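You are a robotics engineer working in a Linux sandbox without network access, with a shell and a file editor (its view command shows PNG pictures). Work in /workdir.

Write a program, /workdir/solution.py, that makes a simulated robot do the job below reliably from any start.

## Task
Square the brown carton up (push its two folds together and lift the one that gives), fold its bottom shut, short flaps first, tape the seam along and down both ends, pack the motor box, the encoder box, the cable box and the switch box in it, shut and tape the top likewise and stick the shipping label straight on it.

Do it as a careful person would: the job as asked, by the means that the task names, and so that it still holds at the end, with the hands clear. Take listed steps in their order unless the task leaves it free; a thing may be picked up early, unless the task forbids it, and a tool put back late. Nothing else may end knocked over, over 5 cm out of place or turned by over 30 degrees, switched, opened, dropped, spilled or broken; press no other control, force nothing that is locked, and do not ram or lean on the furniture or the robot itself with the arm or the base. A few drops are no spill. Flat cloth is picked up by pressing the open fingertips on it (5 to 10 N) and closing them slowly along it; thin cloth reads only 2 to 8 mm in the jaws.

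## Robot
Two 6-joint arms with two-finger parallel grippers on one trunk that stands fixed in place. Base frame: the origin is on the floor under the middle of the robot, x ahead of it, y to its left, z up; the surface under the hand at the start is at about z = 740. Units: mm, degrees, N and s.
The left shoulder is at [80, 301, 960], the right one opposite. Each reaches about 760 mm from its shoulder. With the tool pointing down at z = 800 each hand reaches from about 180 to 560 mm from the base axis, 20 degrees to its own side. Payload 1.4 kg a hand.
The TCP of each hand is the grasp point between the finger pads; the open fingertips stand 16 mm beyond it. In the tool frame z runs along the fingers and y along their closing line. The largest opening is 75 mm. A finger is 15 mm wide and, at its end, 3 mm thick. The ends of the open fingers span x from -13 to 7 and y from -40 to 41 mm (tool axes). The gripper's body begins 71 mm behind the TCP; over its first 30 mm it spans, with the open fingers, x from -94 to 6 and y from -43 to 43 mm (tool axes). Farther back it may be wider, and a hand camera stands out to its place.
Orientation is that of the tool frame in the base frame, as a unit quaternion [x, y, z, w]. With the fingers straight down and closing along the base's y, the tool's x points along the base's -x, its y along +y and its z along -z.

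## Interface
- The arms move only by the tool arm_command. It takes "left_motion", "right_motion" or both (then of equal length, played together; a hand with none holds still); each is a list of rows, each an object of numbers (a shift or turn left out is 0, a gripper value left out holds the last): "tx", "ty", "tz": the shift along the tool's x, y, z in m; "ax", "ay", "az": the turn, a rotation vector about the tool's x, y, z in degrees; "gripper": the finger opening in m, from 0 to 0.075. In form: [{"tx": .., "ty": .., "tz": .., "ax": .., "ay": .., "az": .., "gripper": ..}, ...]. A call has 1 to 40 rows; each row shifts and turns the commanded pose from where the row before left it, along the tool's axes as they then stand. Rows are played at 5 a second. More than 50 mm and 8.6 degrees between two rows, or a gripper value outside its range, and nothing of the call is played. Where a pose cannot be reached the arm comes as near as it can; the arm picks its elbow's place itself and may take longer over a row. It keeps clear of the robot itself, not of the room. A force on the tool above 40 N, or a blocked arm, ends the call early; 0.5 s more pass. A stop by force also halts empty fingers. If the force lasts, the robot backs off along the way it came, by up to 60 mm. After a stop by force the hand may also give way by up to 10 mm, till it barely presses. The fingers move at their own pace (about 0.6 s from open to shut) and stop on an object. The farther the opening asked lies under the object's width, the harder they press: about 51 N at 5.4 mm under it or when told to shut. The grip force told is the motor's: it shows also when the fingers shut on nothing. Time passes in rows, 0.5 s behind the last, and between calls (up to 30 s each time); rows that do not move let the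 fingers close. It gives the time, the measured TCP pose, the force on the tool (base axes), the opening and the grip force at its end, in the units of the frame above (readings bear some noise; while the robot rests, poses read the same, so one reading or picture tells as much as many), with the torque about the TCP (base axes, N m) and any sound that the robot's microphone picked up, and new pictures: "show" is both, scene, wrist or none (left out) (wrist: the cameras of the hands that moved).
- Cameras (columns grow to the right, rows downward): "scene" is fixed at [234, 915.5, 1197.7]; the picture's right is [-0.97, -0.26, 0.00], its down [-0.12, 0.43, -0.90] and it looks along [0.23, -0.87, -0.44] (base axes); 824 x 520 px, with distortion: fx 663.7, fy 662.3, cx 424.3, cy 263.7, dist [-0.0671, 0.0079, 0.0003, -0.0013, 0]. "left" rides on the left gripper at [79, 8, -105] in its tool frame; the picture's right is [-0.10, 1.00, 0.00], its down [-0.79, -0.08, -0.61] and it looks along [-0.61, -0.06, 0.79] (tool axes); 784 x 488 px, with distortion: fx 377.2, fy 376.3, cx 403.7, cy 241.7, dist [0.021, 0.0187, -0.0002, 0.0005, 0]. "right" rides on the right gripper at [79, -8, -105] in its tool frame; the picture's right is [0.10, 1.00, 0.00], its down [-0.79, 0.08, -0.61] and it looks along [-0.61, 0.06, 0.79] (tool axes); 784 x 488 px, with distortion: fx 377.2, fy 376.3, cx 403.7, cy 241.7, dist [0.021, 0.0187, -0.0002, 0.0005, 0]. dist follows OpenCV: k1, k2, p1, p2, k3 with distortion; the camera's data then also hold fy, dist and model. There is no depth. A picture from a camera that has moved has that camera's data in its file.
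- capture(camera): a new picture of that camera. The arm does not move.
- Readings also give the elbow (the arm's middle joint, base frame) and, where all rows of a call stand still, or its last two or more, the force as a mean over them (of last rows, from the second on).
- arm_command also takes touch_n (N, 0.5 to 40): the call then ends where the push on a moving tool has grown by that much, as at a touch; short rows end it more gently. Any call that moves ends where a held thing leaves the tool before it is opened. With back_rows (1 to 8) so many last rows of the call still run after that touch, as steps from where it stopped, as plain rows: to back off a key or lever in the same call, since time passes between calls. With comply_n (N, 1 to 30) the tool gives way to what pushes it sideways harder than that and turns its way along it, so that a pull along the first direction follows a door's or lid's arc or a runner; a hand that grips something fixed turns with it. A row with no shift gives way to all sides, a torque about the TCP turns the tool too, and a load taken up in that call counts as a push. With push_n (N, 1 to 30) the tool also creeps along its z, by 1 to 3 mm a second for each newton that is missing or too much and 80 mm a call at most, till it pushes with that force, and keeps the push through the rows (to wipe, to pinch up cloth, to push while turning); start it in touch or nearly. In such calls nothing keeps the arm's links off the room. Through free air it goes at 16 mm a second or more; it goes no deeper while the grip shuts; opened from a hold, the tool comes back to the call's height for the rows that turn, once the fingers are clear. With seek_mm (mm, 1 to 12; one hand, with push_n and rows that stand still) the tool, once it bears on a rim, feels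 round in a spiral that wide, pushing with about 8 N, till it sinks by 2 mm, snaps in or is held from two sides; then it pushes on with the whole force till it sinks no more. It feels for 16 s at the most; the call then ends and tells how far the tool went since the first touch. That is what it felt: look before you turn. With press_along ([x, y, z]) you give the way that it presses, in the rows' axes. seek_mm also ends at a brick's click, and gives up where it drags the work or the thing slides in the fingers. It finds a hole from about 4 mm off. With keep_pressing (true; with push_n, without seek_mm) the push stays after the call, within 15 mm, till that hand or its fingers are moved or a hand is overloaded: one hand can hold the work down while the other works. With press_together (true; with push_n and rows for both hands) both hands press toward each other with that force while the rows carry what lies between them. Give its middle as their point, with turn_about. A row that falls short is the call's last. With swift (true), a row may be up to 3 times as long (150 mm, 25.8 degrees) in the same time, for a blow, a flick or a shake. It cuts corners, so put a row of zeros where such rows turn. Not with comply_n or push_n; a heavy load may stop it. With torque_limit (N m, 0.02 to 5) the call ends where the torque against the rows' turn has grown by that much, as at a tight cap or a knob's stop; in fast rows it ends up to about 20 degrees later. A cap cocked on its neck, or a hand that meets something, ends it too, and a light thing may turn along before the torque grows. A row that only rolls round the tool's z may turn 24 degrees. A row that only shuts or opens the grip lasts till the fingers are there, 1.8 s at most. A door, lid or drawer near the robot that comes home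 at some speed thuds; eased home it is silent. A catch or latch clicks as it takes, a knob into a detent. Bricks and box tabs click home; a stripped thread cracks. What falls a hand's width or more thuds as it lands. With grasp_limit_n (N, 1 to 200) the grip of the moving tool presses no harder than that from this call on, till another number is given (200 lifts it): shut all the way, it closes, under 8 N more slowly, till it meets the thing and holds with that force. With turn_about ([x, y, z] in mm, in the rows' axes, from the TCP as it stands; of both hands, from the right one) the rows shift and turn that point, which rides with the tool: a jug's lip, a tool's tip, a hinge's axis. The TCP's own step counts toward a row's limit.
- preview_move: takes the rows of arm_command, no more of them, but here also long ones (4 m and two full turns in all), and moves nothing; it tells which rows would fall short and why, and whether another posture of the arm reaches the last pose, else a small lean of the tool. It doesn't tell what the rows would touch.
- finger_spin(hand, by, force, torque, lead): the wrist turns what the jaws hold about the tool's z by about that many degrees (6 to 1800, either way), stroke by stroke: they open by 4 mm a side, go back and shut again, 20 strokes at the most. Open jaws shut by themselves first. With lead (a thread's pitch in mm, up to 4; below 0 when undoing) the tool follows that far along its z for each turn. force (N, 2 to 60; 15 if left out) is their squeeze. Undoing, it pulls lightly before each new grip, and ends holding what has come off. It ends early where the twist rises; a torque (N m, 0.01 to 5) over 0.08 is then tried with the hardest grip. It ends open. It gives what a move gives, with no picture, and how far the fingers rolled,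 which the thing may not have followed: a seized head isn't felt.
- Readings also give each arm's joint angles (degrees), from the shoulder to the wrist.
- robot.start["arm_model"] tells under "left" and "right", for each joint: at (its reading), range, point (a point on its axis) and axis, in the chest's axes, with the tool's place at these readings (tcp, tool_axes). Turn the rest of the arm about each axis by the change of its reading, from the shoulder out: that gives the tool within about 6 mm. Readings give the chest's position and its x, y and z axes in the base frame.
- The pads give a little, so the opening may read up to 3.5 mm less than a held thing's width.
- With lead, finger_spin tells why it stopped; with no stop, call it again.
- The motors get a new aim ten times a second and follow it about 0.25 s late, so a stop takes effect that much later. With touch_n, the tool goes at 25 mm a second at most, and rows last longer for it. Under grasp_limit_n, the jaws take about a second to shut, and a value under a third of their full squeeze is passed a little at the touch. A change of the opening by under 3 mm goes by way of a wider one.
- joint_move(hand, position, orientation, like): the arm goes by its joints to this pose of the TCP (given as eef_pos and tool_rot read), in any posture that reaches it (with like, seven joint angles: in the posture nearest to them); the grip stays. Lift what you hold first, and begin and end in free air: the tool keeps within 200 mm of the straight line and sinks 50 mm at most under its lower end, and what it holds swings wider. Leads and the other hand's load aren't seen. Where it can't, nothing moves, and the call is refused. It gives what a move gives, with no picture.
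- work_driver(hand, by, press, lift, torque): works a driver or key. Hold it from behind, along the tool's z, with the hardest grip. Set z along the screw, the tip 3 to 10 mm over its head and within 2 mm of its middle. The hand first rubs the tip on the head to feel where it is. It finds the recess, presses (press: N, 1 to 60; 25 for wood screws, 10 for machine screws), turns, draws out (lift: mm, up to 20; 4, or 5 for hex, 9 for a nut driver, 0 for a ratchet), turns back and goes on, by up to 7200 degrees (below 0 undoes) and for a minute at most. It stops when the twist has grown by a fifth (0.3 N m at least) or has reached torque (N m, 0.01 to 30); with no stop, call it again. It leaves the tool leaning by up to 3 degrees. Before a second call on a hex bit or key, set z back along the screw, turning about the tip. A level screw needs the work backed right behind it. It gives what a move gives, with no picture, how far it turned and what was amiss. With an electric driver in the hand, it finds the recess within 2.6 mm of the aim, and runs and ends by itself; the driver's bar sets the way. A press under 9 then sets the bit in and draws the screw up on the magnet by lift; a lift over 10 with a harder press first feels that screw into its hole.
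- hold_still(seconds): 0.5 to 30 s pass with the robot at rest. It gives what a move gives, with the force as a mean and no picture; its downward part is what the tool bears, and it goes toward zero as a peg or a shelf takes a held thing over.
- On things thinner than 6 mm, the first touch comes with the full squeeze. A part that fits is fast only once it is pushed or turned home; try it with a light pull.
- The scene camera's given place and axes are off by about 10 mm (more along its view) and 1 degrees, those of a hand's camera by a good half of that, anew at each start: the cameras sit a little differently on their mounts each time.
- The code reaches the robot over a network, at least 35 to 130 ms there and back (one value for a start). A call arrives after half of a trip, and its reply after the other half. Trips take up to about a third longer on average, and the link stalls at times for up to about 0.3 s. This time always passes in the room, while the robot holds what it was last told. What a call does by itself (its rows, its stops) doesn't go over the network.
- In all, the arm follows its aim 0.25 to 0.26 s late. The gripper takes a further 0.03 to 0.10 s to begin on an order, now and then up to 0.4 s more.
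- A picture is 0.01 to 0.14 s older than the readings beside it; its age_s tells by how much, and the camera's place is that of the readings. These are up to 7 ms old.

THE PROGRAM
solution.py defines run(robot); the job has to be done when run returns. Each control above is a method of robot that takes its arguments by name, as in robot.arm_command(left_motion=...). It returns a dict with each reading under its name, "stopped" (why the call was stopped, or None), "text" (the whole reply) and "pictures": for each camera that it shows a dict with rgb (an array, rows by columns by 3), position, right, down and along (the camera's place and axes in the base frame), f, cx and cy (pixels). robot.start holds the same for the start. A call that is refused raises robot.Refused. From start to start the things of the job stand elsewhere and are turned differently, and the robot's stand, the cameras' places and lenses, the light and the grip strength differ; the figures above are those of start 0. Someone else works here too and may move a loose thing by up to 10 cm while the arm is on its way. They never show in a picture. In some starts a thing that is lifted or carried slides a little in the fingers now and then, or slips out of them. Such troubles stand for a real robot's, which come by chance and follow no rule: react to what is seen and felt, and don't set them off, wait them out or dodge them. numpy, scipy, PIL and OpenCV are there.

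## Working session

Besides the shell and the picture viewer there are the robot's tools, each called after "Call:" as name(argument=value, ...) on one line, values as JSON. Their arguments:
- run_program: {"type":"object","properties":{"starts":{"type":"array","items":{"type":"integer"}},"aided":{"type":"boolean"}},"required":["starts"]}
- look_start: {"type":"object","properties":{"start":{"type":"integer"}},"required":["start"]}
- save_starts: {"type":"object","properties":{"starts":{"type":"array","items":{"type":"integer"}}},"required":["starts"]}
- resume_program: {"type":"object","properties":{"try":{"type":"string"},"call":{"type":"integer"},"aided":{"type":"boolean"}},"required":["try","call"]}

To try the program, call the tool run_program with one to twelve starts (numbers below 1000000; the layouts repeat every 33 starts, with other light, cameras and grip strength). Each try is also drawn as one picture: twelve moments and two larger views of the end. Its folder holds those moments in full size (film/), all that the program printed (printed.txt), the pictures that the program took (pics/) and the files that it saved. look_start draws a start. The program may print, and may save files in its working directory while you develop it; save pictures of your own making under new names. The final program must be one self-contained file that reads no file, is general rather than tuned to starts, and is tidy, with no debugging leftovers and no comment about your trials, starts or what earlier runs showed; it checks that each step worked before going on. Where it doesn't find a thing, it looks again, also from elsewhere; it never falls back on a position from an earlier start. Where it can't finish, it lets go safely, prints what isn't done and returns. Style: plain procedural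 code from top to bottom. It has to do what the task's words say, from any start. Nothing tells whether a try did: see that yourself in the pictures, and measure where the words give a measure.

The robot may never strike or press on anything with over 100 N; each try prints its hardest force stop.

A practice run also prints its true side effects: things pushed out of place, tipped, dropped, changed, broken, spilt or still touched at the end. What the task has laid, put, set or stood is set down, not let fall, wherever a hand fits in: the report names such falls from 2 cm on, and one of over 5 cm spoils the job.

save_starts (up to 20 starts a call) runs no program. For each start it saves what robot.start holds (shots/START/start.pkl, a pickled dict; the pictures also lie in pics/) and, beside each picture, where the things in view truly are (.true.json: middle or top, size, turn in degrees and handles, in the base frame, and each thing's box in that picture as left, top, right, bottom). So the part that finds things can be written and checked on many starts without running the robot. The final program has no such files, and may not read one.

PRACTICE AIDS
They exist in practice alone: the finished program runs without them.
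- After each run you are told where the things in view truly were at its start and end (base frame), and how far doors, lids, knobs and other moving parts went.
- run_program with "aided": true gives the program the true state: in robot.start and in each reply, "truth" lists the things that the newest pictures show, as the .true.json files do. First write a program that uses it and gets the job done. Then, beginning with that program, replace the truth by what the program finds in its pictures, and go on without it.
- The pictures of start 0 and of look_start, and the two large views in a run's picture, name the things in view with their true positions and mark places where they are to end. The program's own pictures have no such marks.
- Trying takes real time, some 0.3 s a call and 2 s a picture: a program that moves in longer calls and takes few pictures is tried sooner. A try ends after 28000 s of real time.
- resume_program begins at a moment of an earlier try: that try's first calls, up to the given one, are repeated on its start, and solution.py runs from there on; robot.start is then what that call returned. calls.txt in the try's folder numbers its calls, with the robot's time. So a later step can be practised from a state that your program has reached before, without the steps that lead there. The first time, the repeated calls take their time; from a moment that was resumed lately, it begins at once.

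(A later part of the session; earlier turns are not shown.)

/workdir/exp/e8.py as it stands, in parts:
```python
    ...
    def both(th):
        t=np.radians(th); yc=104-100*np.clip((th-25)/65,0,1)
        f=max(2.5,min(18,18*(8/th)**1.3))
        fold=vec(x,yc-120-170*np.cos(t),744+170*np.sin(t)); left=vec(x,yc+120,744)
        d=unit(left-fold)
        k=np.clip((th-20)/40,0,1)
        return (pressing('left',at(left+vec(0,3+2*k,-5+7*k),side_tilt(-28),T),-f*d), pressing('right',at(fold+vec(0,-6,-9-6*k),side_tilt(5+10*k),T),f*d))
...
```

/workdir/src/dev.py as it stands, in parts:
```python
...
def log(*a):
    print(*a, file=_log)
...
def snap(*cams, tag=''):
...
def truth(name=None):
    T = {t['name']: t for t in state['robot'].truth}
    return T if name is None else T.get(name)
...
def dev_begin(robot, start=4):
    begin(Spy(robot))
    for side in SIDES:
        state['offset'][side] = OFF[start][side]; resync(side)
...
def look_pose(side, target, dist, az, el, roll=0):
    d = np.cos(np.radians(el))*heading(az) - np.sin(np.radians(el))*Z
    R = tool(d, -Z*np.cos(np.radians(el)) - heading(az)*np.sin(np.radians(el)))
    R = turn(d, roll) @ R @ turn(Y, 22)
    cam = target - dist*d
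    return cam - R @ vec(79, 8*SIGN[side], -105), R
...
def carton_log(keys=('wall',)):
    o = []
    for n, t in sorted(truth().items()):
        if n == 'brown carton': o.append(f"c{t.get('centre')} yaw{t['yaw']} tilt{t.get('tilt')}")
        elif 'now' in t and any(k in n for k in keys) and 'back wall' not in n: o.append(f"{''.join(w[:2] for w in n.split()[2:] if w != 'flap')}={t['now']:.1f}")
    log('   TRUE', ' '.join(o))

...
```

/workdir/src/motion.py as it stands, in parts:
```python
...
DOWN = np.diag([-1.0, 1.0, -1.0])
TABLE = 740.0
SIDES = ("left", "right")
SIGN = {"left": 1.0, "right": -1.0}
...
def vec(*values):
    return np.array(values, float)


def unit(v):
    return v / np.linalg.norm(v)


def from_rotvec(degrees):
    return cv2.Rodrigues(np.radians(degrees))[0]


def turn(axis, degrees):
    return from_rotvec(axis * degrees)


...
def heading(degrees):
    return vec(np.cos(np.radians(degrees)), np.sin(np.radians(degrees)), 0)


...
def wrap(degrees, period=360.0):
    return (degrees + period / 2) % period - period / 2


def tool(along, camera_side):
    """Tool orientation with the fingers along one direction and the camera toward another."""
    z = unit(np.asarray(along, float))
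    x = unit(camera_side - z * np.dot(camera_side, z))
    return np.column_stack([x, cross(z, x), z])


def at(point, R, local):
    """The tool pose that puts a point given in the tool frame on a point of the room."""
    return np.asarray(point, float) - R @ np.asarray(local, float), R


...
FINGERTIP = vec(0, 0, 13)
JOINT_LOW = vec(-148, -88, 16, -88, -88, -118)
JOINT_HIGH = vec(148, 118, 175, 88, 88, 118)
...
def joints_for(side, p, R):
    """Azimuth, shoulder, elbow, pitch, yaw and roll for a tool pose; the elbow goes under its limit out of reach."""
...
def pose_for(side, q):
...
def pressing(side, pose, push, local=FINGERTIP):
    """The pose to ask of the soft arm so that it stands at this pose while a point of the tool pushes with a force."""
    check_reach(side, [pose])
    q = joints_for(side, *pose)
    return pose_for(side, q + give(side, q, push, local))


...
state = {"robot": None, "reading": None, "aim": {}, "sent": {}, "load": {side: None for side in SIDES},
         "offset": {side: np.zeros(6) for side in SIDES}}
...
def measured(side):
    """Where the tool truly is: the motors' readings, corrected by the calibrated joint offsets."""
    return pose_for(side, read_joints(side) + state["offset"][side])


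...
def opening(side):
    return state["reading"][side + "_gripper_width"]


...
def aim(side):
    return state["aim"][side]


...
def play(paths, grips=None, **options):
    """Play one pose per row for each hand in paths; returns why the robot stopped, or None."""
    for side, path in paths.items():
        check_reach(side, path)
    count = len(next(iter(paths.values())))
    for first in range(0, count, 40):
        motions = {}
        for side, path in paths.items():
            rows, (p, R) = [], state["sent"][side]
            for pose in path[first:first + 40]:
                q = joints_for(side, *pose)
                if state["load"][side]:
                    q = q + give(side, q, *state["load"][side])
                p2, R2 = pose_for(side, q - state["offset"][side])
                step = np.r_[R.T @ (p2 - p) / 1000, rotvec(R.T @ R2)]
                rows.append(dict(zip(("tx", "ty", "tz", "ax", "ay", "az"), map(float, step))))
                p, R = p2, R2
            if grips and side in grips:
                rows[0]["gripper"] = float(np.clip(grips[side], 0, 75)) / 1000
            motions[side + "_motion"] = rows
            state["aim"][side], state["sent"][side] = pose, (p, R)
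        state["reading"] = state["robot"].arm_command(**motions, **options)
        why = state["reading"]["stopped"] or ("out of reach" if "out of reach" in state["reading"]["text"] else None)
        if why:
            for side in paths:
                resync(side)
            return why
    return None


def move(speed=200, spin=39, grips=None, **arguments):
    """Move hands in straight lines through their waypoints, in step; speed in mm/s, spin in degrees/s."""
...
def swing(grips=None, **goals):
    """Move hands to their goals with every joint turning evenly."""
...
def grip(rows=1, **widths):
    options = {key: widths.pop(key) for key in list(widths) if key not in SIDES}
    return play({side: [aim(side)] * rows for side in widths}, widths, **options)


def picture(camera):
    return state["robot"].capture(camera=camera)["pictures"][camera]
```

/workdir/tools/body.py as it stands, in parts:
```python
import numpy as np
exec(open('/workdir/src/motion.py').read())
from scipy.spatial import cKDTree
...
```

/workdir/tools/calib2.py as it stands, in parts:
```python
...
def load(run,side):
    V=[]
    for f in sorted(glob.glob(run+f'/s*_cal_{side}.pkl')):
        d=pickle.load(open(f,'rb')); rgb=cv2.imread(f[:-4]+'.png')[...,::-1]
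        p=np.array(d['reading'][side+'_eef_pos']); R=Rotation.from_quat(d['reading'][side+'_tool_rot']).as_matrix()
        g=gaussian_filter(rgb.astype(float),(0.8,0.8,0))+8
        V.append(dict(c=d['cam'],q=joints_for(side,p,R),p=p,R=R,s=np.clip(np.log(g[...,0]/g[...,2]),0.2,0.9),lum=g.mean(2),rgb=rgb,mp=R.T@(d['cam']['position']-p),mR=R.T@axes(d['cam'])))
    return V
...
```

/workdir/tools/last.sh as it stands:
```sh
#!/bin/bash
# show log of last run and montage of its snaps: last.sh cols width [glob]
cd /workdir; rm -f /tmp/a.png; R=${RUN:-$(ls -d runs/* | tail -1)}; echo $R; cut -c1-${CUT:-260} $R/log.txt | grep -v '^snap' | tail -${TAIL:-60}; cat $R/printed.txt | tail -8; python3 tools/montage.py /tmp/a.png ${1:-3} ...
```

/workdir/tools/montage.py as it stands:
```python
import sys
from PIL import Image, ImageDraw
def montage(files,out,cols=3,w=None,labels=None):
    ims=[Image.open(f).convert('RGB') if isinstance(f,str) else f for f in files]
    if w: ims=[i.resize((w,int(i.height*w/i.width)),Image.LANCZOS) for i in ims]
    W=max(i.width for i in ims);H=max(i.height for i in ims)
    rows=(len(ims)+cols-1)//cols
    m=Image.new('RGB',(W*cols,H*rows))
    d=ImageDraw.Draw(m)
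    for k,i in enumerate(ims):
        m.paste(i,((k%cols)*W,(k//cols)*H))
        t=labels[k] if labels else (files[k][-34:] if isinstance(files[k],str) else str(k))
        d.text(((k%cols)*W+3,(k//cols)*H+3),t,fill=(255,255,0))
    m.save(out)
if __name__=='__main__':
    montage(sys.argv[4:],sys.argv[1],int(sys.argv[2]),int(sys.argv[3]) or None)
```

```bash
cd /workdir; python3 - <<'E'
s=open('src/motion.py').read()
s=s.replace('''def at(point, R, local):''','''def leaning(azimuth, tilt, roll=0):
    """Tool orientation with the fingers tilted from straight down toward an azimuth, the camera under them."""
    return turn(Z, azimuth) @ turn(Y, -tilt) @ DOWN @ turn(Z, roll)


def shifted(pose, shift):
    return pose[0] + shift, pose[1]


def at(point, R, local=(0, 0, 13)):''')
s=s.replace('''                p2, R2 = pose_for(side, q - state["offset"][side])
''','''                p2, R2 = pose_for(side, np.clip(q - state["offset"][side], JOINT_LOW, JOINT_HIGH))
''')
s=s.replace('''def picture(camera):''','''def both(poses):
    """Waypoints for move, from a list of poses by hand."""
    return {side: [pose[side] for pose in poses] for side in poses[0]}


def wait(seconds):
    state["reading"] = state["robot"].hold_still(seconds=seconds)


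def tip(side, local=FINGERTIP):
    p, R = measured(side)
    return p + R @ local


def picture(camera):''')
open('src/motion.py','w').write(s)
E
cat > src/carton.py <<'E'


# ---------------------------------------------------------------- squaring and moving the carton

LONG, WIDE, WALL, FLAP = 240.0, 170.0, 101.0, 85.0  # from fold to fold
SQUARE_YAW, TAPING_YAW = -90.0, -40.0
WALL_MIDDLE = {"lying": 829.0, "inverted": 876.0, "upright": 794.0}
REST = {"left": (vec(290, 330, 1040), leaning(-25, 25)), "right": (vec(290, -330, 1040), leaning(25, 25))}


def axes_of(yaw):
    """Level directions along the carton's length (to the robot's right) and across it (away from the robot)."""
    return heading(yaw), heading(yaw + 90)


def rest(*sides):
    swing(**{side: REST[side] for side in sides or SIDES})


def squeeze_poses(fold, yaw, angle, push, straddle=False):
    """Both hands on the carton's two folds, with the short walls raised to an angle; fold is the left one."""
    u, _ = axes_of(yaw)
    corner = fold + LONG * u + WIDE * (np.cos(np.radians(angle)) * u + np.sin(np.radians(angle)) * Z)
    along = unit(corner - fold)
    rise = np.clip((angle - 15) / 45, 0, 1)
    frame = turn(Z, yaw + 90)
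    left = at(fold - (3 + 2 * rise) * u + (7 * rise - 5) * Z, frame @ turn(X, -12 - 24 * rise) @ DOWN)
    if straddle:
        outer = vec(0, -37.5, 14)
        spot = corner + (6 - 10 * np.clip((90 - angle) / 20, 0, 1)) * u - 15 * Z
        right = pressing("right", at(spot, frame @ turn(X, 20) @ DOWN, outer), -push * along, outer)
    else:
        spot = corner + 6 * u - (9 + 6 * rise) * Z
        right = pressing("right", at(spot, frame @ turn(X, 5 + 10 * rise) @ DOWN), -push * along)
    return {"left": pressing("left", left, push * along - Z), "right": right}


def opening_push(angle):
    return min(22.0, 4.0 / np.sin(np.radians(angle)))


def crack_open(middle, yaw):
    """Push the two folds of the flat carton together and lift the right one, which gives."""
    u, _ = axes_of(yaw)
    fold = middle - (LONG + WIDE) / 2 * u + 4 * Z
    touch = squeeze_poses(fold, yaw, 1.4, 0)
    apart = {side: shifted(touch[side], -9 * SIGN[side] * u) for side in SIDES}
    swing(grips={"left": 0, "right": 0}, **{side: shifted(apart[side], 110 * Z) for side in SIDES})
    move(**{side: shifted(apart[side], 14 * Z) for side in SIDES})
    move(speed=30, **{side: shifted(apart[side], -3 * Z) for side in SIDES})
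    move(speed=50, **squeeze_poses(fold, yaw, 1.4, 6))
    move(speed=70, **both([squeeze_poses(fold, yaw, angle, push) for angle, push in ((7.5, 6), (7.5, 22))]))
    return fold


def raise_walls(fold, yaw, station):
    """Raise the short walls while sliding the carton to the station, and bend them past square so that they stay."""
    goal = station - LONG / 2 * heading(SQUARE_YAW) + 4 * Z

    def on_the_way(angle):
        return (fold + (goal - fold) * np.clip((angle - 20) / 60, 0, 1),
                yaw + (SQUARE_YAW - yaw) * np.clip((angle - 45) / 45, 0, 1), angle, opening_push(angle))

    move(speed=80, **both([squeeze_poses(*on_the_way(angle)) for angle in (9, 11, 14, 17, 20, *range(25, 91, 5))]))
    dev('arc')
    wait(2)
    back = [squeeze_poses(goal, SQUARE_YAW, angle, push) for angle, push in ((70, 1.5), (50, 0.5), (35, 0), (20, 0))]
    move(speed=150, **both(back))
    dev('back')
    seat = squeeze_poses(goal, SQUARE_YAW, 30, 0, True)
    move(right=[shifted(aim("right"), vec(0, -15, 60)), shifted(seat["right"], vec(0, -15, 80))])
    grip(2, right=75)
    move(speed=100, right=shifted(seat["right"], vec(0, -10, 0)))
    dev('seat')
    move(speed=120, **both([squeeze_poses(goal, SQUARE_YAW, angle, 3, True) for angle in (35, 45, 55, 65, 75, 85, 94)]))
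    dev('94')

    def on_top(angle, down, along=0.0):
        u, inner = heading(SQUARE_YAW), vec(0, 39, 14)
        spot = goal + (LONG - 68) * u + WIDE * (np.cos(np.radians(angle)) * u + np.sin(np.radians(angle)) * Z) + 3 * Z
        R = turn(X, np.interp(angle, (94, 125), (20, 3))) @ DOWN
        return pressing("right", at(spot, R, inner), -down * Z - along * u, inner)

    move(speed=60, right=on_top(94, 7, 2))
    move(left=[shifted(aim("left"), vec(0, 30, 50)), shifted(aim("left"), vec(0, 130, 150))])
    dev('top')
    move(speed=100, right=[on_top(100, 7, 1.5), on_top(110, 6.5, 0.5), on_top(120, 5), on_top(128, 5), on_top(135, 5)])
    dev('135')
    wait(3)
    move(speed=100, right=[on_top(125, 2), on_top(112, 1), on_top(100, 0), shifted(on_top(90, 0), 50 * Z)])


def wall_hold(side, point, yaw, spread, pitch, gap=0.0, push=0.0):
    """Open fingertips on a short wall; the fingers are spread from its normal and pitched about it."""
    u, v = axes_of(yaw)
    n, a, b, ends = SIGN[side] * u, np.radians(spread), np.radians(pitch), vec(7, 0, 14)
    R = tool(np.cos(a) * n + np.sin(a) * (np.cos(b) * v - np.sin(b) * Z), n)
    return pressing(side, at(point - (LONG / 2 + 4 + gap) * n, R, ends), push * (n + 0.1 * Z), ends)


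def quarter_turn(middle, yaw, station, before, after, below, ahead, grasp):
    """Take the carton by its short walls and roll it away from the robot by 90 degrees, onto the station.

    below and ahead tell how far it reaches from its walls' middle, grasp where it is held (ahead, up)."""
    def hold(t, lift=0.0, gap=0.0, push=0.0):
        a, heading_now = np.radians(90 * t), yaw + (SQUARE_YAW - yaw) * t
        point = middle + (station - middle) * t + (below * np.cos(a) + ahead * np.sin(a) + lift) * Z
        point = point + turn(heading(heading_now), -90 * t) @ (grasp[0] * heading(heading_now + 90) + grasp[1] * Z)
        spread = 34 + 14 * t * (after == "upright")
        return {side: wall_hold(side, point, heading_now, spread, 30 + 90 * t, gap, push) for side in SIDES}

    swing(grips={"left": 75, "right": 75}, **hold(0, 60, 55))
    move(**hold(0, 0, 28))
    move(speed=60, **hold(0, push=6))
    dev('held')
    move(speed=120, spin=30, **both([hold(t, 22, push=6) for t in np.linspace(0, 1, 13)]))
    move(speed=40, **hold(1, -3, push=6))
    dev('down')
    move(speed=80, **both([hold(1, 0, 25), hold(1, 50, 55)]))


def slide(middle, yaw, goal, goal_yaw, height, drag=0.7):
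    """Slide the standing carton to another place and heading between two closed fingertips."""
    def hold(t, gap=0.0, push=0.0, lift=0.0):
        u, v = axes_of(yaw + (goal_yaw - yaw) * t)
        poses = {}
        for side, spread, pitch in (("left", 55, 80), ("right", 58, 45)):
            n, a, b = SIGN[side] * u, np.radians(spread), np.radians(pitch)
            R = tool(np.cos(a) * n + np.sin(a) * (np.cos(b) * v - np.sin(b) * Z), n) @ turn(Z, 90 * SIGN[side])
            spot = middle + (goal - middle) * t + (height + lift - TABLE) * Z - (LONG / 2 + 6 + gap) * n
            poses[side] = pressing(side, at(spot, R), push * n - (t > 0) * (push > 0) * drag * SIGN[side] * np.sign(goal_yaw - yaw) * v)
        return poses

    swing(grips={"left": 0, "right": 0}, **hold(0, 55, lift=70))
    move(**hold(0, 22))
    move(speed=60, **hold(0, push=6))
    move(speed=90, spin=25, **both([hold(t, push=6) for t in np.linspace(0, 1, 9)[1:]]))
    dev('slid')
    move(speed=80, **both([hold(1, 20), hold(1, 45, lift=70)]))


# ---------------------------------------------------------------- flaps

def on_flap(hinge, inward, angle, radius, gap):
    """A point off the outer face of a flap that is bent in by an angle, and that face's normal."""
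    a = np.radians(angle)
    normal = np.sin(a) * Z - np.cos(a) * inward
    return hinge + radius * (np.sin(a) * inward + np.cos(a) * Z) + gap * normal, normal


def bending(angle):
    """The share of its full resistance that a flap puts up at an angle."""
    return min(1.0, (angle + 2) / 17)


def fold_short_flaps(middle, yaw, top, farthest):
    """Bend both short flaps in past level and hold them there, so that they spring back to about level."""
    u, _ = axes_of(yaw)

    def hands(angle, push=0.0, radius=58, gap=8):
        poses, tilt = {}, np.radians(np.interp(angle, (90, 150), (30, 16)))
        for side in SIDES:
            n = SIGN[side] * u
            spot, normal = on_flap(middle + (top - 6.5 - TABLE) * Z - LONG / 2 * n, n, angle, radius, gap)
            poses[side] = pressing(side, at(spot, tool(np.sin(tilt) * n - np.cos(tilt) * Z, -n), (-3, 0, 13)), -push * normal)
        return poses

    swing(grips={"left": 0, "right": 0}, **hands(0, radius=85, gap=65))
    move(**hands(0, gap=22))
    move(speed=100, **both([hands(angle, 4.3 * bending(angle)) for angle in (0, *np.linspace(15, farthest, 10))]))
    dev('short')
    wait(5)
    move(speed=120, **both([hands(angle) for angle in np.linspace(farthest - 20, 70, 4)] + [hands(45, radius=75, gap=35)]))
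    move(**{side: shifted(aim(side), vec(0, 90 * SIGN[side], 30)) for side in SIDES})


def near_flap_pose(middle, yaw, top, angle, push=0.0, along=10, radius=60, gap=5, extra=0.0):
    u, v = axes_of(yaw)
    spot, normal = on_flap(middle + (top - 2.5 - TABLE) * Z + along * u - 86.5 * v, v, angle, radius, gap)
    return pressing("right", at(spot, leaning(yaw + 100, 40, 40)), extra * v - push * normal)


def far_flap_pose(middle, yaw, top, angle, push=0.0, along=-45, radius=66, gap=3, width=44):
    """The left hand astride the far flap: the pad of its outer finger bends it, the other lands on the near flap."""
    u, v = axes_of(yaw)
    spot, normal = on_flap(middle + (top - 2.5 - TABLE) * Z + along * u + 86.5 * v, -v, angle, radius, gap)
    return pressing("left", at(spot - width / 2 * v, leaning(yaw, 40)), -push * normal)


def fold_long_flaps(middle, yaw, top):
    """Shut the near flap against a brace on the far one, then the far one; the left hand stays to hold both."""
    u, v = axes_of(yaw)

    def near(angle, push=0.0, **how):
        return near_flap_pose(middle, yaw, top, angle, push, **how)

    def far(angle, push=0.0, **how):
        return far_flap_pose(middle, yaw, top, angle, push, **how)

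    def brace(push=0.0, radius=45, gap=3):
        return far(0, push, along=10, radius=radius, gap=gap, width=60)

    swing(grips={"left": 60, "right": 0}, left=brace(radius=135, gap=22), right=near(0, radius=100, gap=50))
    move(left=brace(gap=22), right=near(0, gap=20))
    dev('pre')
    angles = (0, 8, 16, 24, 32, 40, 50, 60, 70)
    move(speed=60, left=[brace(7 * bending(a) * np.cos(np.radians(a + 12))) for a in angles],
         right=[near(a, 7.5 * bending(a)) for a in angles])
    dev('near70')
    move(speed=60, left=[brace(0.7)] * 2, right=[near(80, 9, along=16, gap=3), near(90, 18, along=22, radius=55, gap=2)])
    dev('near90')
    move(speed=120, left=[far(0, along=10, gap=10), far(0, gap=10)], grips={"left": 44})
    angles = (0, 8, 16, 26, 38, 50, 65, 80)
    move(speed=70, left=[far(a, 8 * bending(a)) for a in angles],
         right=[near(90, 18, along=22, radius=55, gap=2, extra=8 * bending(a) * np.cos(np.radians(a))) for a in angles])
    dev('far80')
    move(speed=60, left=far(90, 20, gap=2))
    off = near(90, along=22, radius=55, gap=2)
    move(speed=150, right=[off, shifted(off, 40 * Z - 20 * v), shifted(off, 70 * Z - 150 * v)])
E
cat > src/dev2.py <<'E'

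SHOW=None
def dev(tag, cams=('scene',)):
    if SHOW is None or tag in SHOW:
        snap(*cams, tag=tag); carton_log(('left wall','flap') if FLAPS else ('left wall',))
FLAPS=False
def look_both(target, dist=430):
    swing(left=look_pose('left',target,dist,-62,38), right=look_pose('right',target,dist,62,38), grips={'left':75,'right':75})
def true_place(stage, guess=None, tag='loc'):
    """middle of the walls on the table, and yaw"""
    if guess is not None: look_both(guess+(WALL_MIDDLE[stage]-TABLE)*Z)
    snap('left','right','scene',tag=tag); carton_log(('left wall','flap'))
    t=truth('brown carton'); yaw=wrap(t['yaw']+65,180)-65; u,v=axes_of(yaw); c=vec(*t['centre'][:2],TABLE)
    if stage=='lying':
        w=truth('brown carton left wall') or truth('brown carton right wall') or {'now':90}
        return c+85*np.cos(np.radians(w['now']))*u,yaw
    return c+(87 if stage=='inverted' else -87)*v,yaw
E
cat > exp/p1.py <<'E'
def run(robot):
    dev_begin(robot)
    station=vec(400,0,TABLE)
    fold=crack_open(vec(430,20,TABLE),-90); dev('crack')
    raise_walls(fold,-90,station)
    m,yaw=true_place('lying',station); log(m,yaw)
E
cat > tools/build.sh <<'E'
#!/bin/bash
cd /workdir; cat src/motion.py src/carton.py src/tape.py src/dev.py src/dev2.py "$@" > solution.py; python3 -m py_compile solution.py
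E
touch src/tape.py; tools/build.sh exp/p1.py
cat > tools/dry.py <<'E'
"""dry run of solution.py with a fake robot: reports low margins and row-limit errors"""
import sys,pickle,numpy as np,os
os.chdir('/tmp'); 
g={'__name__':'x'}; exec(open('/workdir/solution.py').read(),g); globals().update({k:v for k,v in g.items() if not k.startswith('__')})
class Fake:
    Refused=Exception
    def __init__(s):
        s.start=pickle.load(open('/workdir/shots/4/start.pkl','rb')); s.r=dict(s.start); s.t=0
        s.P={d:(np.array(s.r[d+'_eef_pos']),Rotation.from_quat(s.r[d+'_tool_rot']).as_matrix()) for d in SIDES}; s.trace=[]
    def out(s):
        for d in SIDES:
            p,R=s.P[d]; q=joints_for(d,p,R); sg=SIGN[d]
            s.r.update({d+'_eef_pos':list(p),d+'_tool_rot':list(Rotation.from_matrix(R).as_quat()),d+'_joint angles':[-sg*q[0],q[1],0,q[2],q[3],90+sg*q[4],-sg*q[5]]})
        s.r.update(time=round(s.t,1),stopped=None,text=''); return dict(s.r)
    def arm_command(s,**k):
        n=0
        for d in SIDES:
            for r in k.get(d+'_motion',[]):
                p,R=s.P[d]; t=np.array([r['tx'],r['ty'],r['tz']])*1000; a=np.array([r['ax'],r['ay'],r['az']])
                if np.linalg.norm(t)>50 or np.linalg.norm(a)>8.6: print('ROW TOO LONG',d,t,a,p)
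                s.P[d]=(p+R@t,R@from_rotvec(a))
                if 'gripper' in r: s.r[d+'_gripper_width']=r['gripper']*1000
            n=max(n,len(k.get(d+'_motion',[])))
        s.t+=n*0.2+0.6; return s.out()
    def hold_still(s,seconds): s.t+=seconds; return s.out()
g['log']=lambda *a: print(*a) if not str(a[0]).startswith('#') else None
g['dev']=lambda *a,**k: None
def fake(): 
    f=Fake(); g['dev_begin'](f); return f
E
cat > /tmp/d1.py <<'E'
exec(open('/workdir/tools/dry.py').read())
for cx in (380,435):
    f=fake(); st=vec(cx,0,TABLE); ts=vec(cx,-45,TABLE)
    def step(n,fn,*a):
        t=f.t; print(n,end=' '); r=fn(*a); print(f'{f.t-t:.0f}s'); return r
    fold=step('crack',crack_open,vec(430,20,TABLE),-90); step('raise',raise_walls,fold,-90,st)
    step('turn1',quarter_turn,st,-90,st,'lying','inverted',89,136,(0,20))
    step('short',fold_short_flaps,st,-90,930,151)
    step('slide',slide,st,-90,ts,-40,890)
    step('long',fold_long_flaps,ts,-40,930)
    step('slide',slide,ts,-40,st,-90,890)
    step('turn2',quarter_turn,st,-90,st,'inverted','lying',136,89,(-20,0))
    step('turn3',quarter_turn,st,-90,st,'lying','upright',89,54,(-30,25))
    step('short',fold_short_flaps,st,-90,848,126)
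    step('slide',slide,st,-90,ts,-40,820)
    step('long',fold_long_flaps,ts,-40,848)
E
python3 /tmp/d1.py
```

```text
crack 9s
raise 27s
turn1    LOW MARGIN left -0.7 [401.  194.5 927.8] [  8.8  42.8  89.5  87.5 -51.  -77.9]
   LOW MARGIN right -1.7 [ 401.  -194.5  927.8] [-8.8 42.8 89.5 87.5 51.  77.9]
14s
short    LOW MARGIN left -0.4 [396.6 191.8 933.5] [  8.1  41.7  89.3  87.2 -50.2 -72.7]
   LOW MARGIN right -1.4 [ 396.6 -191.8  933.5] [-8.1 41.7 89.3 87.2 50.2 72.7]
   LOW MARGIN left 2.8 [ 380.   190.8 1041. ] [-11.3  11.7  77.8  84.  -29.4  77. ]
   LOW MARGIN right 1.8 [ 380.  -190.8 1041. ] [ 11.3  11.7  77.8  84.   29.4 -77. ]
19s
slide    LOW MARGIN right 1.3 [ 511.3 -165.3  967.8] [  3.1  50.8  42.5  84.5  53.1 -59.4]
12s
long 20s
slide    LOW MARGIN right -3.6 [ 518.9 -171.7  967.8] [  2.3  55.2  34.2  89.4  53.1 -60.8]
12s
turn2 14s
turn3 14s
short 19s
slide 12s
long 20s
crack 9s
raise Traceback (most recent call last):
  File "/tmp/d1.py", line 6, in <module>
    fold=step('crack',crack_open,vec(430,20,TABLE),-90); step('raise',raise_walls,fold,-90,st)
                                                         ~~~~^^^^^^^^^^^^^^^^^^^^^^^^^^^^^^^^^
  File "/tmp/d1.py", line 5, in step
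    t=f.t; print(n,end=' '); r=fn(*a); print(f'{f.t-t:.0f}s'); return r
                               ~~^^^^
  File "<string>", line 361, in raise_walls
  File "<string>", line 356, in on_top
  File "<string>", line 131, in pressing
  File "<string>", line 188, in check_reach
x.Failed: the right hand cannot reach [435.  13. 893.]
```

```bash
cd /workdir; python3 - <<'E'
s=open('src/carton.py').read()
s=s.replace("frame @ turn(X, 20) @ DOWN, outer)","frame @ turn(X, 20) @ leaning(0, 25), outer)").replace("(20, 3))) @ DOWN","(20, 3))) @ leaning(0, 25)")
s=s.replace('''    def hold(t, lift=0.0, gap=0.0, push=0.0):''','''    def hold(t, lift=0.0, gap=0.0, push=0.0, ease=0.0):''').replace("30 + 90 * t, gap","30 + 90 * t - ease, gap")
s=s.replace("both([hold(1, 0, 25), hold(1, 50, 55)])","both([hold(1, 0, 25), hold(1, 25, 55, ease=15), hold(1, 90, 90, ease=45)])")
s=s.replace('''def hold(t, gap=0.0, push=0.0, lift=0.0):
        u, v''','''def hold(t, gap=0.0, push=0.0, back=0.0):
        u, v''').replace("(height + lift - TABLE) * Z - (LONG / 2 + 6 + gap) * n","(height - TABLE) * Z - (LONG / 2 + 6 + gap) * n - back * R[:, 2]").replace("hold(0, 55, lift=70)","hold(0, 25, back=80)").replace("hold(1, 45, lift=70)","hold(1, 25, back=80)")
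open('src/carton.py','w').write(s)
E
cat >> tools/dry.py <<'E'
_b={}; exec(open('/workdir/tools/body.py').read(),_b)
OBST=[None]
def box_gap(A,c,yaw,hx,hy,z0,z1):
    d=A[:,:3]-c; a=np.maximum(abs(d@heading(yaw))-hx,0); b=np.maximum(abs(d@heading(yaw+90))-hy,0); z=np.maximum(np.maximum(A[:,2]-z1,z0-A[:,2]),0)
    return (np.sqrt(a*a+b*b+z*z)-A[:,3]).min()
_sw=g['swing']; _pl=g['play']; rec=[None]
def _play2(paths,grips=None,**o):
    if rec[0] is not None: rec[0].append(paths)
    return _pl(paths,grips,**o)
def _swing2(grips=None,**goals):
    rec[0]=[]; a0={s:aim(s) for s in SIDES}; w={s:max(opening(s),(grips or {}).get(s,0)) for s in SIDES}; r=_sw(grips,**goals); P=rec[0][0]; rec[0]=None
    n=len(next(iter(P.values()))); ga=[];go={s:[] for s in SIDES}
    for k in range(n):
        A={s:_b['arm_pts'](s,*(P[s][k] if s in P else a0[s]),round(w[s])) for s in SIDES}
        ga.append(_b['gap'](A['left'][::4],A['right'][::4]))
        for s in P:
            if OBST[0]: go[s].append(box_gap(A[s],*OBST[0]))
    m={s:(round(min(v)),int(np.argmin(v)),n) for s,v in go.items() if v and min(v)<18}
    if m or min(ga)<25: print('   SWING',sys._getframe(1).f_code.co_name,'carton',m,'arms',round(min(ga)))
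    return r
g['swing']=_swing2; g['play']=_play2
E
cat > /tmp/d1.py <<'E'
exec(open('/workdir/tools/dry.py').read())
for cx in (380,435):
    f=fake(); st=vec(cx,0,TABLE); ts=vec(cx,-45,TABLE); OBST[0]=None
    def step(n,fn,*a,ob=None):
        t=f.t; print(n,end=' '); r=fn(*a)
        if ob:
            OBST[0]=ob; look_both(ob[0]+vec(0,0,ob[-1]-740-100))
        print(f'{f.t-t:.0f}s'); return r
    O=lambda c,y,z,hy=89:(c,y,124,hy,740,z)
    fold=step('crack',crack_open,vec(430,20,TABLE),-90); step('raise',raise_walls,fold,-90,st,ob=O(st,-90,918,136))
    step('turn1',quarter_turn,st,-90,st,'lying','inverted',89,136,(0,20),ob=O(st,-90,1012))
    step('short',fold_short_flaps,st,-90,930,151,ob=O(st,-90,1012))
    step('slide',slide,st,-90,ts,-40,890,ob=O(ts,-40,1012))
    step('long',fold_long_flaps,ts,-40,930,ob=O(ts,-40,930))
    step('slide',slide,ts,-40,st,-90,890,ob=O(st,-90,930))
    step('turn2',quarter_turn,st,-90,st,'inverted','lying',136,89,(-20,0),ob=O(st,-90,918,136))
    step('turn3',quarter_turn,st,-90,st,'lying','upright',89,54,(-30,25),ob=O(st,-90,930))
    step('short',fold_short_flaps,st,-90,848,126,ob=O(st,-90,930))
    step('slide',slide,st,-90,ts,-40,820,ob=O(ts,-40,930))
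    step('long',fold_long_flaps,ts,-40,848)
E
tools/build.sh exp/p1.py; python3 /tmp/d1.py | cut -c1-150
```

```text
crack 9s
raise 31s
turn1    LOW MARGIN left -0.0 [ 270.6  188.7 1125.3] [-20.7 -12.2  81.9  86.8 -19.3  37.3]
   LOW MARGIN right -1.0 [ 270.6 -188.7 1125.3] [ 20.7 -12.2  81.9  86.8  19.3 -37.3]
21s
short    LOW MARGIN left 2.0 [ 300.8  187.4 1102.7] [-18.2  -6.5  82.5  84.8 -21.8  47.4]
   LOW MARGIN right 1.0 [ 300.8 -187.4 1102.7] [ 18.2  -6.5  82.5  84.8  21.8 -47.4]
   LOW MARGIN left 2.8 [ 380.   190.8 1041. ] [-11.3  11.7  77.8  84.  -29.4  77. ]
   LOW MARGIN right 1.8 [ 380.  -190.8 1041. ] [ 11.3  11.7  77.8  84.   29.4 -77. ]
   LOW MARGIN left -0.0 [ 270.6  188.7 1125.3] [-20.7 -12.2  81.9  86.8 -19.3  37.3]
   LOW MARGIN right -1.0 [ 270.6 -188.7 1125.3] [ 20.7 -12.2  81.9  86.8  19.3 -37.3]
15s
slide    LOW MARGIN right -0.1 [ 497.6 -216.5  945.8] [ -3.2  48.6  51.7  85.9  52.9 -69.8]Traceback (most recent call last):
  File "/tmp/d1.py", line 13, in <module>
    step('slide',slide,st,-90,ts,-40,890,ob=O(ts,-40,1012))
    ~~~~^^^^^^^^^^^^^^^^^^^^^^^^^^^^^^^^^^^^^^^^^^^^^^^^^^^
  File "/tmp/d1.py", line 7, in step
    OBST[0]=ob; look_both(ob[0]+vec(0,0,ob[-1]-740-100))
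                ~~~~~~~~~^^^^^^^^^^^^^^^^^^^^^^^^^^^^^^^
  File "<string>", line 604, in look_both
  File "<string>", line 40, in _swing2
  File "<string>", line 239, in swing
  File "<string>", line 188, in check_reach
x.Failed: the right hand cannot reach [ 271. -234. 1125.]
```

Call:
run_program(starts=[4], aided=true)

```text
start 4: the program ran to its end; ended at 42 s after 28 calls; force stops 0; side effects: none; picture: runs/049_start4/film.png
truly, at the start (base frame, mm): brown carton middle [430.0, 105.0, 742.0], turned -90.0 degrees; motor box middle [492.0, 329.0, 760.0], turned -51.0 degrees; brown carton inside top [385.0, 105.0, 828.0], turned -90.0 degrees; encoder box middle [512.0, 459.0, 757.0], turned -89.0 degrees; cable box middle [634.0, 184.0, 754.0], turned -118.0 degrees; switch box middle [625.0, 440.0, 755.0], turned 146.0 degrees; shipping label middle [625.0, -335.0, 815.0], turned -90.0 degrees; tennis ball middle [360.0, 500.0, 777.0], turned -90.0 degrees; brown carton back bottom flap middle [336.0, -65.0, 752.0], turned to 0.0 degrees (shut 90.0, open 0.0); brown carton right bottom flap middle [340.0, -100.0, 745.0], turned to -0.0 degrees (shut 90.0, open 0.0); white dish middle [360.0, 500.0, 751.0], turned -90.0 degrees; brown carton back wall middle [430.0, -65.0, 752.0], turned to 178.0 degrees (shut 90.0, open 0.0); brown carton front bottom flap middle [336.0, 105.0, 742.0], turned to 0.0 degrees (shut 90.0, open 0.0); brown carton right wall middle [430.0, -100.0, 745.0], turned to 2.0 degrees (shut 90.0, open 0.0); blue shorts middle [26.0, 643.0, 766.0], its own corners (two of the hem, then the upper outer ends) [[76.0, 628.0, 741.0], [-6.0, 598.0, 741.0], [-17.0, 655.0, 761.0], [-9.0, 674.0, 741.0]], the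 middle of its top edge [-56.0, 623.0, 759.0], 28% lying open; brown carton left bottom flap middle [340.0, 140.0, 749.0], turned to 0.0 degrees (shut 90.0, open 0.0)
truly, at the end (base frame, mm): brown carton middle [395.0, -6.0, 742.0], turned -93.0 degrees; encoder box middle [512.0, 459.0, 757.0], turned -89.0 degrees; cable box middle [634.0, 184.0, 754.0], turned -118.0 degrees; switch box middle [625.0, 440.0, 755.0], turned 146.0 degrees; shipping label middle [625.0, -335.0, 815.0], turned -90.0 degrees; brown carton back bottom flap middle [300.0, -13.0, 915.0], turned to 0.0 degrees (shut 90.0, open 0.0); brown carton right bottom flap middle [299.0, -129.0, 828.0], turned to -0.0 degrees (shut 90.0, open 0.0); brown carton left bottom flap middle [310.0, 114.0, 829.0], turned to 0.0 degrees (shut 90.0, open 0.0); brown carton back wall middle [394.0, -17.0, 915.0], turned to 93.7 degrees (shut 90.0, open 0.0); brown carton right wall middle [389.0, -133.0, 828.0], turned to 86.3 degrees (shut 90.0, open 0.0); brown carton left wall middle [400.0, 110.0, 829.0], turned to 86.3 degrees (shut 90.0, open 0.0); brown carton back top flap middle [488.0, -21.0, 915.0], turned to 0.0 degrees (shut 90.0, open 0.0); brown carton right top flap middle [479.0, -137.0, 828.0], turned to -0.0 degrees (shut 90.0, open 0.0); brown carton left top flap middle [490.0, 106.0, 829.0], turned to 0.0 degrees (shut 90.0, open 0.0); red tape gun middle [394.0, -356.0, 769.0], turned 10.0 degrees; brown carton front bottom flap middle [301.0, -2.0, 742.0], turned to 0.5 degrees (shut 90.0, open 0.0)
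truly, parts that move: brown carton back bottom flap turns from 90 (shut) to 0 (open) degrees: 0 at the start, 0 to 0 on the way, 0 at the end; brown carton right bottom flap turns from 90 (shut) to 0 (open) degrees: -0 at the start, -0 to -0 on the way, -0 at the end; brown carton back wall turns from 90 (shut) to 0 (open) degrees: 178 at the start, 45 to 178 on the way, 93.7 at the end; brown carton front bottom flap turns from 90 (shut) to 0 (open) degrees: 0 at the start, 0 to 0.5 on the way, 0.5 at the end; brown carton right wall turns from 90 (shut) to 0 (open) degrees: 2 at the start, 2 to 135 on the way, 86.3 at the end; brown carton left bottom flap turns from 90 (shut) to 0 (open) degrees: 0 at the start, 0 to 0 on the way, 0 at the end; brown carton left wall turns from 90 (shut) to 0 (open) degrees: 2 at the start, 2 to 135 on the way, 86.3 at the end; brown carton left top flap turns from 90 (shut) to 0 (open) degrees: 0 at the start, 0 to 0 on the way, 0 at the end
```

```bash
cd /workdir; CUT=170 tools/last.sh 4 400
```

```text
runs/049_start4
#1 t=2.8 rt=3  L[428.4 242.6 861.5] e[-0.8  2.2  2. ] F[-4.2  0.  -0.2] w0.0 R[ 429.7 -199.   865.4] e[-0.3  2.1  3.3] F[-0.9 -0.2  0.3] w0.0 
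#2 t=4.0 rt=4  L[428.9 241.8 766.4] e[-0.4  1.3  2.9] F[-0.6  0.   1.2] w0.0 R[ 430.4 -199.6  768.3] e[0.4 1.5 2.2] F[-1.7 -0.3  1.3] w0.0 
#3 t=5.2 rt=6  L[429.8 241.  753.1] e[0.5 0.6 6.6] F[-0.3  0.4  3.5] w0.0 R[ 431.5 -200.8  751.7] e[1.5 0.3 2.6] F[-1.   0.1  1.1] w0.0 
#4 t=6.7 rt=9  L[429.3 226.9 753.8] e[-0.2 23.8 -1.4] F[ 3.2  5.8 -0.3] w0.0 R[ 431.2 -185.9  752.8] e[ -2.2 -24.4  -4.1] F[-1.5 -5.3  0.4] w0.0 
#5 t=8.9 rt=13  L[428.6 221.5 754.5] e[  5.1  90.7 -27.8] F[-2.7 22.  -1. ] w0.0 R[ 430.4 -180.3  769.2] e[ -2.  -98.  -27.4] F[ -0.6 -20.8   1.6] w0.0 
   TRUE c[429.0, 104.0, 742.0] yaw-90.0 tilt0 lewa=7.1
#7 t=13.8 rt=23  L[407.  131.6 765. ] e[ 6.  12.4 -1.4] F[0.6 0.8 0.8] w0.0 R[ 399.4 -129.5  909.8] e[ -1.5 -12.9   0.5] F[ 3.9 -0.3  0.9] w0.0 
   TRUE c[402.0, 2.0, 750.0] yaw-93.0 tilt4 lewa=92.1
#9 t=16.6 rt=29 {'seconds': 2} L[405.9 130.3 765.9] e[ 4.9 11.1 -0.6] F[-0.2  1.7  0.7] w0.0 R[ 398.9 -127.4  909.9] e[ -1.9 -10.8   0.6] F[-0.2 -2.3  0.3] w0.0 
#10 t=19.2 rt=33  L[398.6 127.5 753.9] e[-0.5 -0.4  3.9] F[1.6 0.5 2.5] w0.0 R[ 399.3 -284.9  805.9] e[-0.7  2.2  0.5] F[-1.5 -0.5  0.7] w0.0 
   TRUE c[399.0, 2.0, 742.0] yaw-90.0 tilt0 lewa=31.8
#12 t=21.0 rt=38  R[ 393.7 -249.9  917.1] e[-0.4 -2.6 -1.7] F[ 1.5 -0.7 -1.1] w0.0 
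#13 t=22.4 rt=40  R[ 393.1 -250.   917. ] e[-1.  -2.7 -1.8] F[ 0.5 -0.3  0.8] w74.7 
#14 t=23.9 rt=42  R[ 395.  -246.   840.6] e[ 0.9 -3.6  1.8] F[-0.8 -0.8  0.6] w74.7 
   TRUE c[399.0, 2.0, 742.0] yaw-90.0 tilt0 lewa=31.8
#16 t=27.2 rt=49  L[399.9 128.8 758. ] e[-0.7  5.9 -5.2] F[-0.9  0.4 -0.4] w0.0 R[387.9 -81.7 920.1] e[-1.9 -8.1 -2.2] F[-1.9 -4.1 -0.4] w74.9 
   TRUE c[395.0, -2.0, 748.0] yaw-93.0 tilt2 lewa=95.9
#18 t=28.6 rt=53  R[385.  -81.1 915.5] e[13.1 11.5 27.1] F[-0.2 -0.6  9.7] w75.1 
#19 t=30.4 rt=56  L[399.  249.9 910.7] e[-1.7 -3.  -2.6] F[-3.3 -2.4 -0.9] w0.0 
   TRUE c[395.0, -1.0, 742.0] yaw-93.0 tilt0 lewa=95.3
#21 t=32.8 rt=62  R[389.5  24.7 878. ] e[ 8.4 10.9 20.9] F[-1.7 -3.7  5.2] w74.7 
   TRUE c[395.0, -1.0, 742.0] yaw-93.0 tilt0 lewa=135.0
#23 t=36.5 rt=68 {'seconds': 3} L[399.2 250.  911.6] e[-1.5 -2.9 -1.7] F[ 0.5 -0.9 -0.1] w0.0 R[389.4  24.8 878. ] e[ 8.2 11.1 20.9] F[-1.4 -3.   5.8] w74.7 
#24 t=38.8 rt=73  R[393.4 -94.  960.6] e[-0.7 -1.  -5. ] F[-0.2  0.1 -1.8] w74.7 
#25 t=41.4 rt=77  L[ 293.2  188.8 1043.6] e[2.5 0.2 1.3] F[ 0.2  0.3 -1. ] w75.1 R[ 291.6 -189.5 1040.3] e[ 1.  -0.8 -2. ] F[1.7 0.6 1.8] w74.7 
   TRUE c[395.0, -6.0, 742.0] yaw-93.0 tilt0 babo=0.0 bato=0.0 frbo=0.5 lebo=0.0 leto=0.0 lewa=86.3 ribo=-0.0 rito=-0.0
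[394.7 -11.5 740. ] -93.0
```

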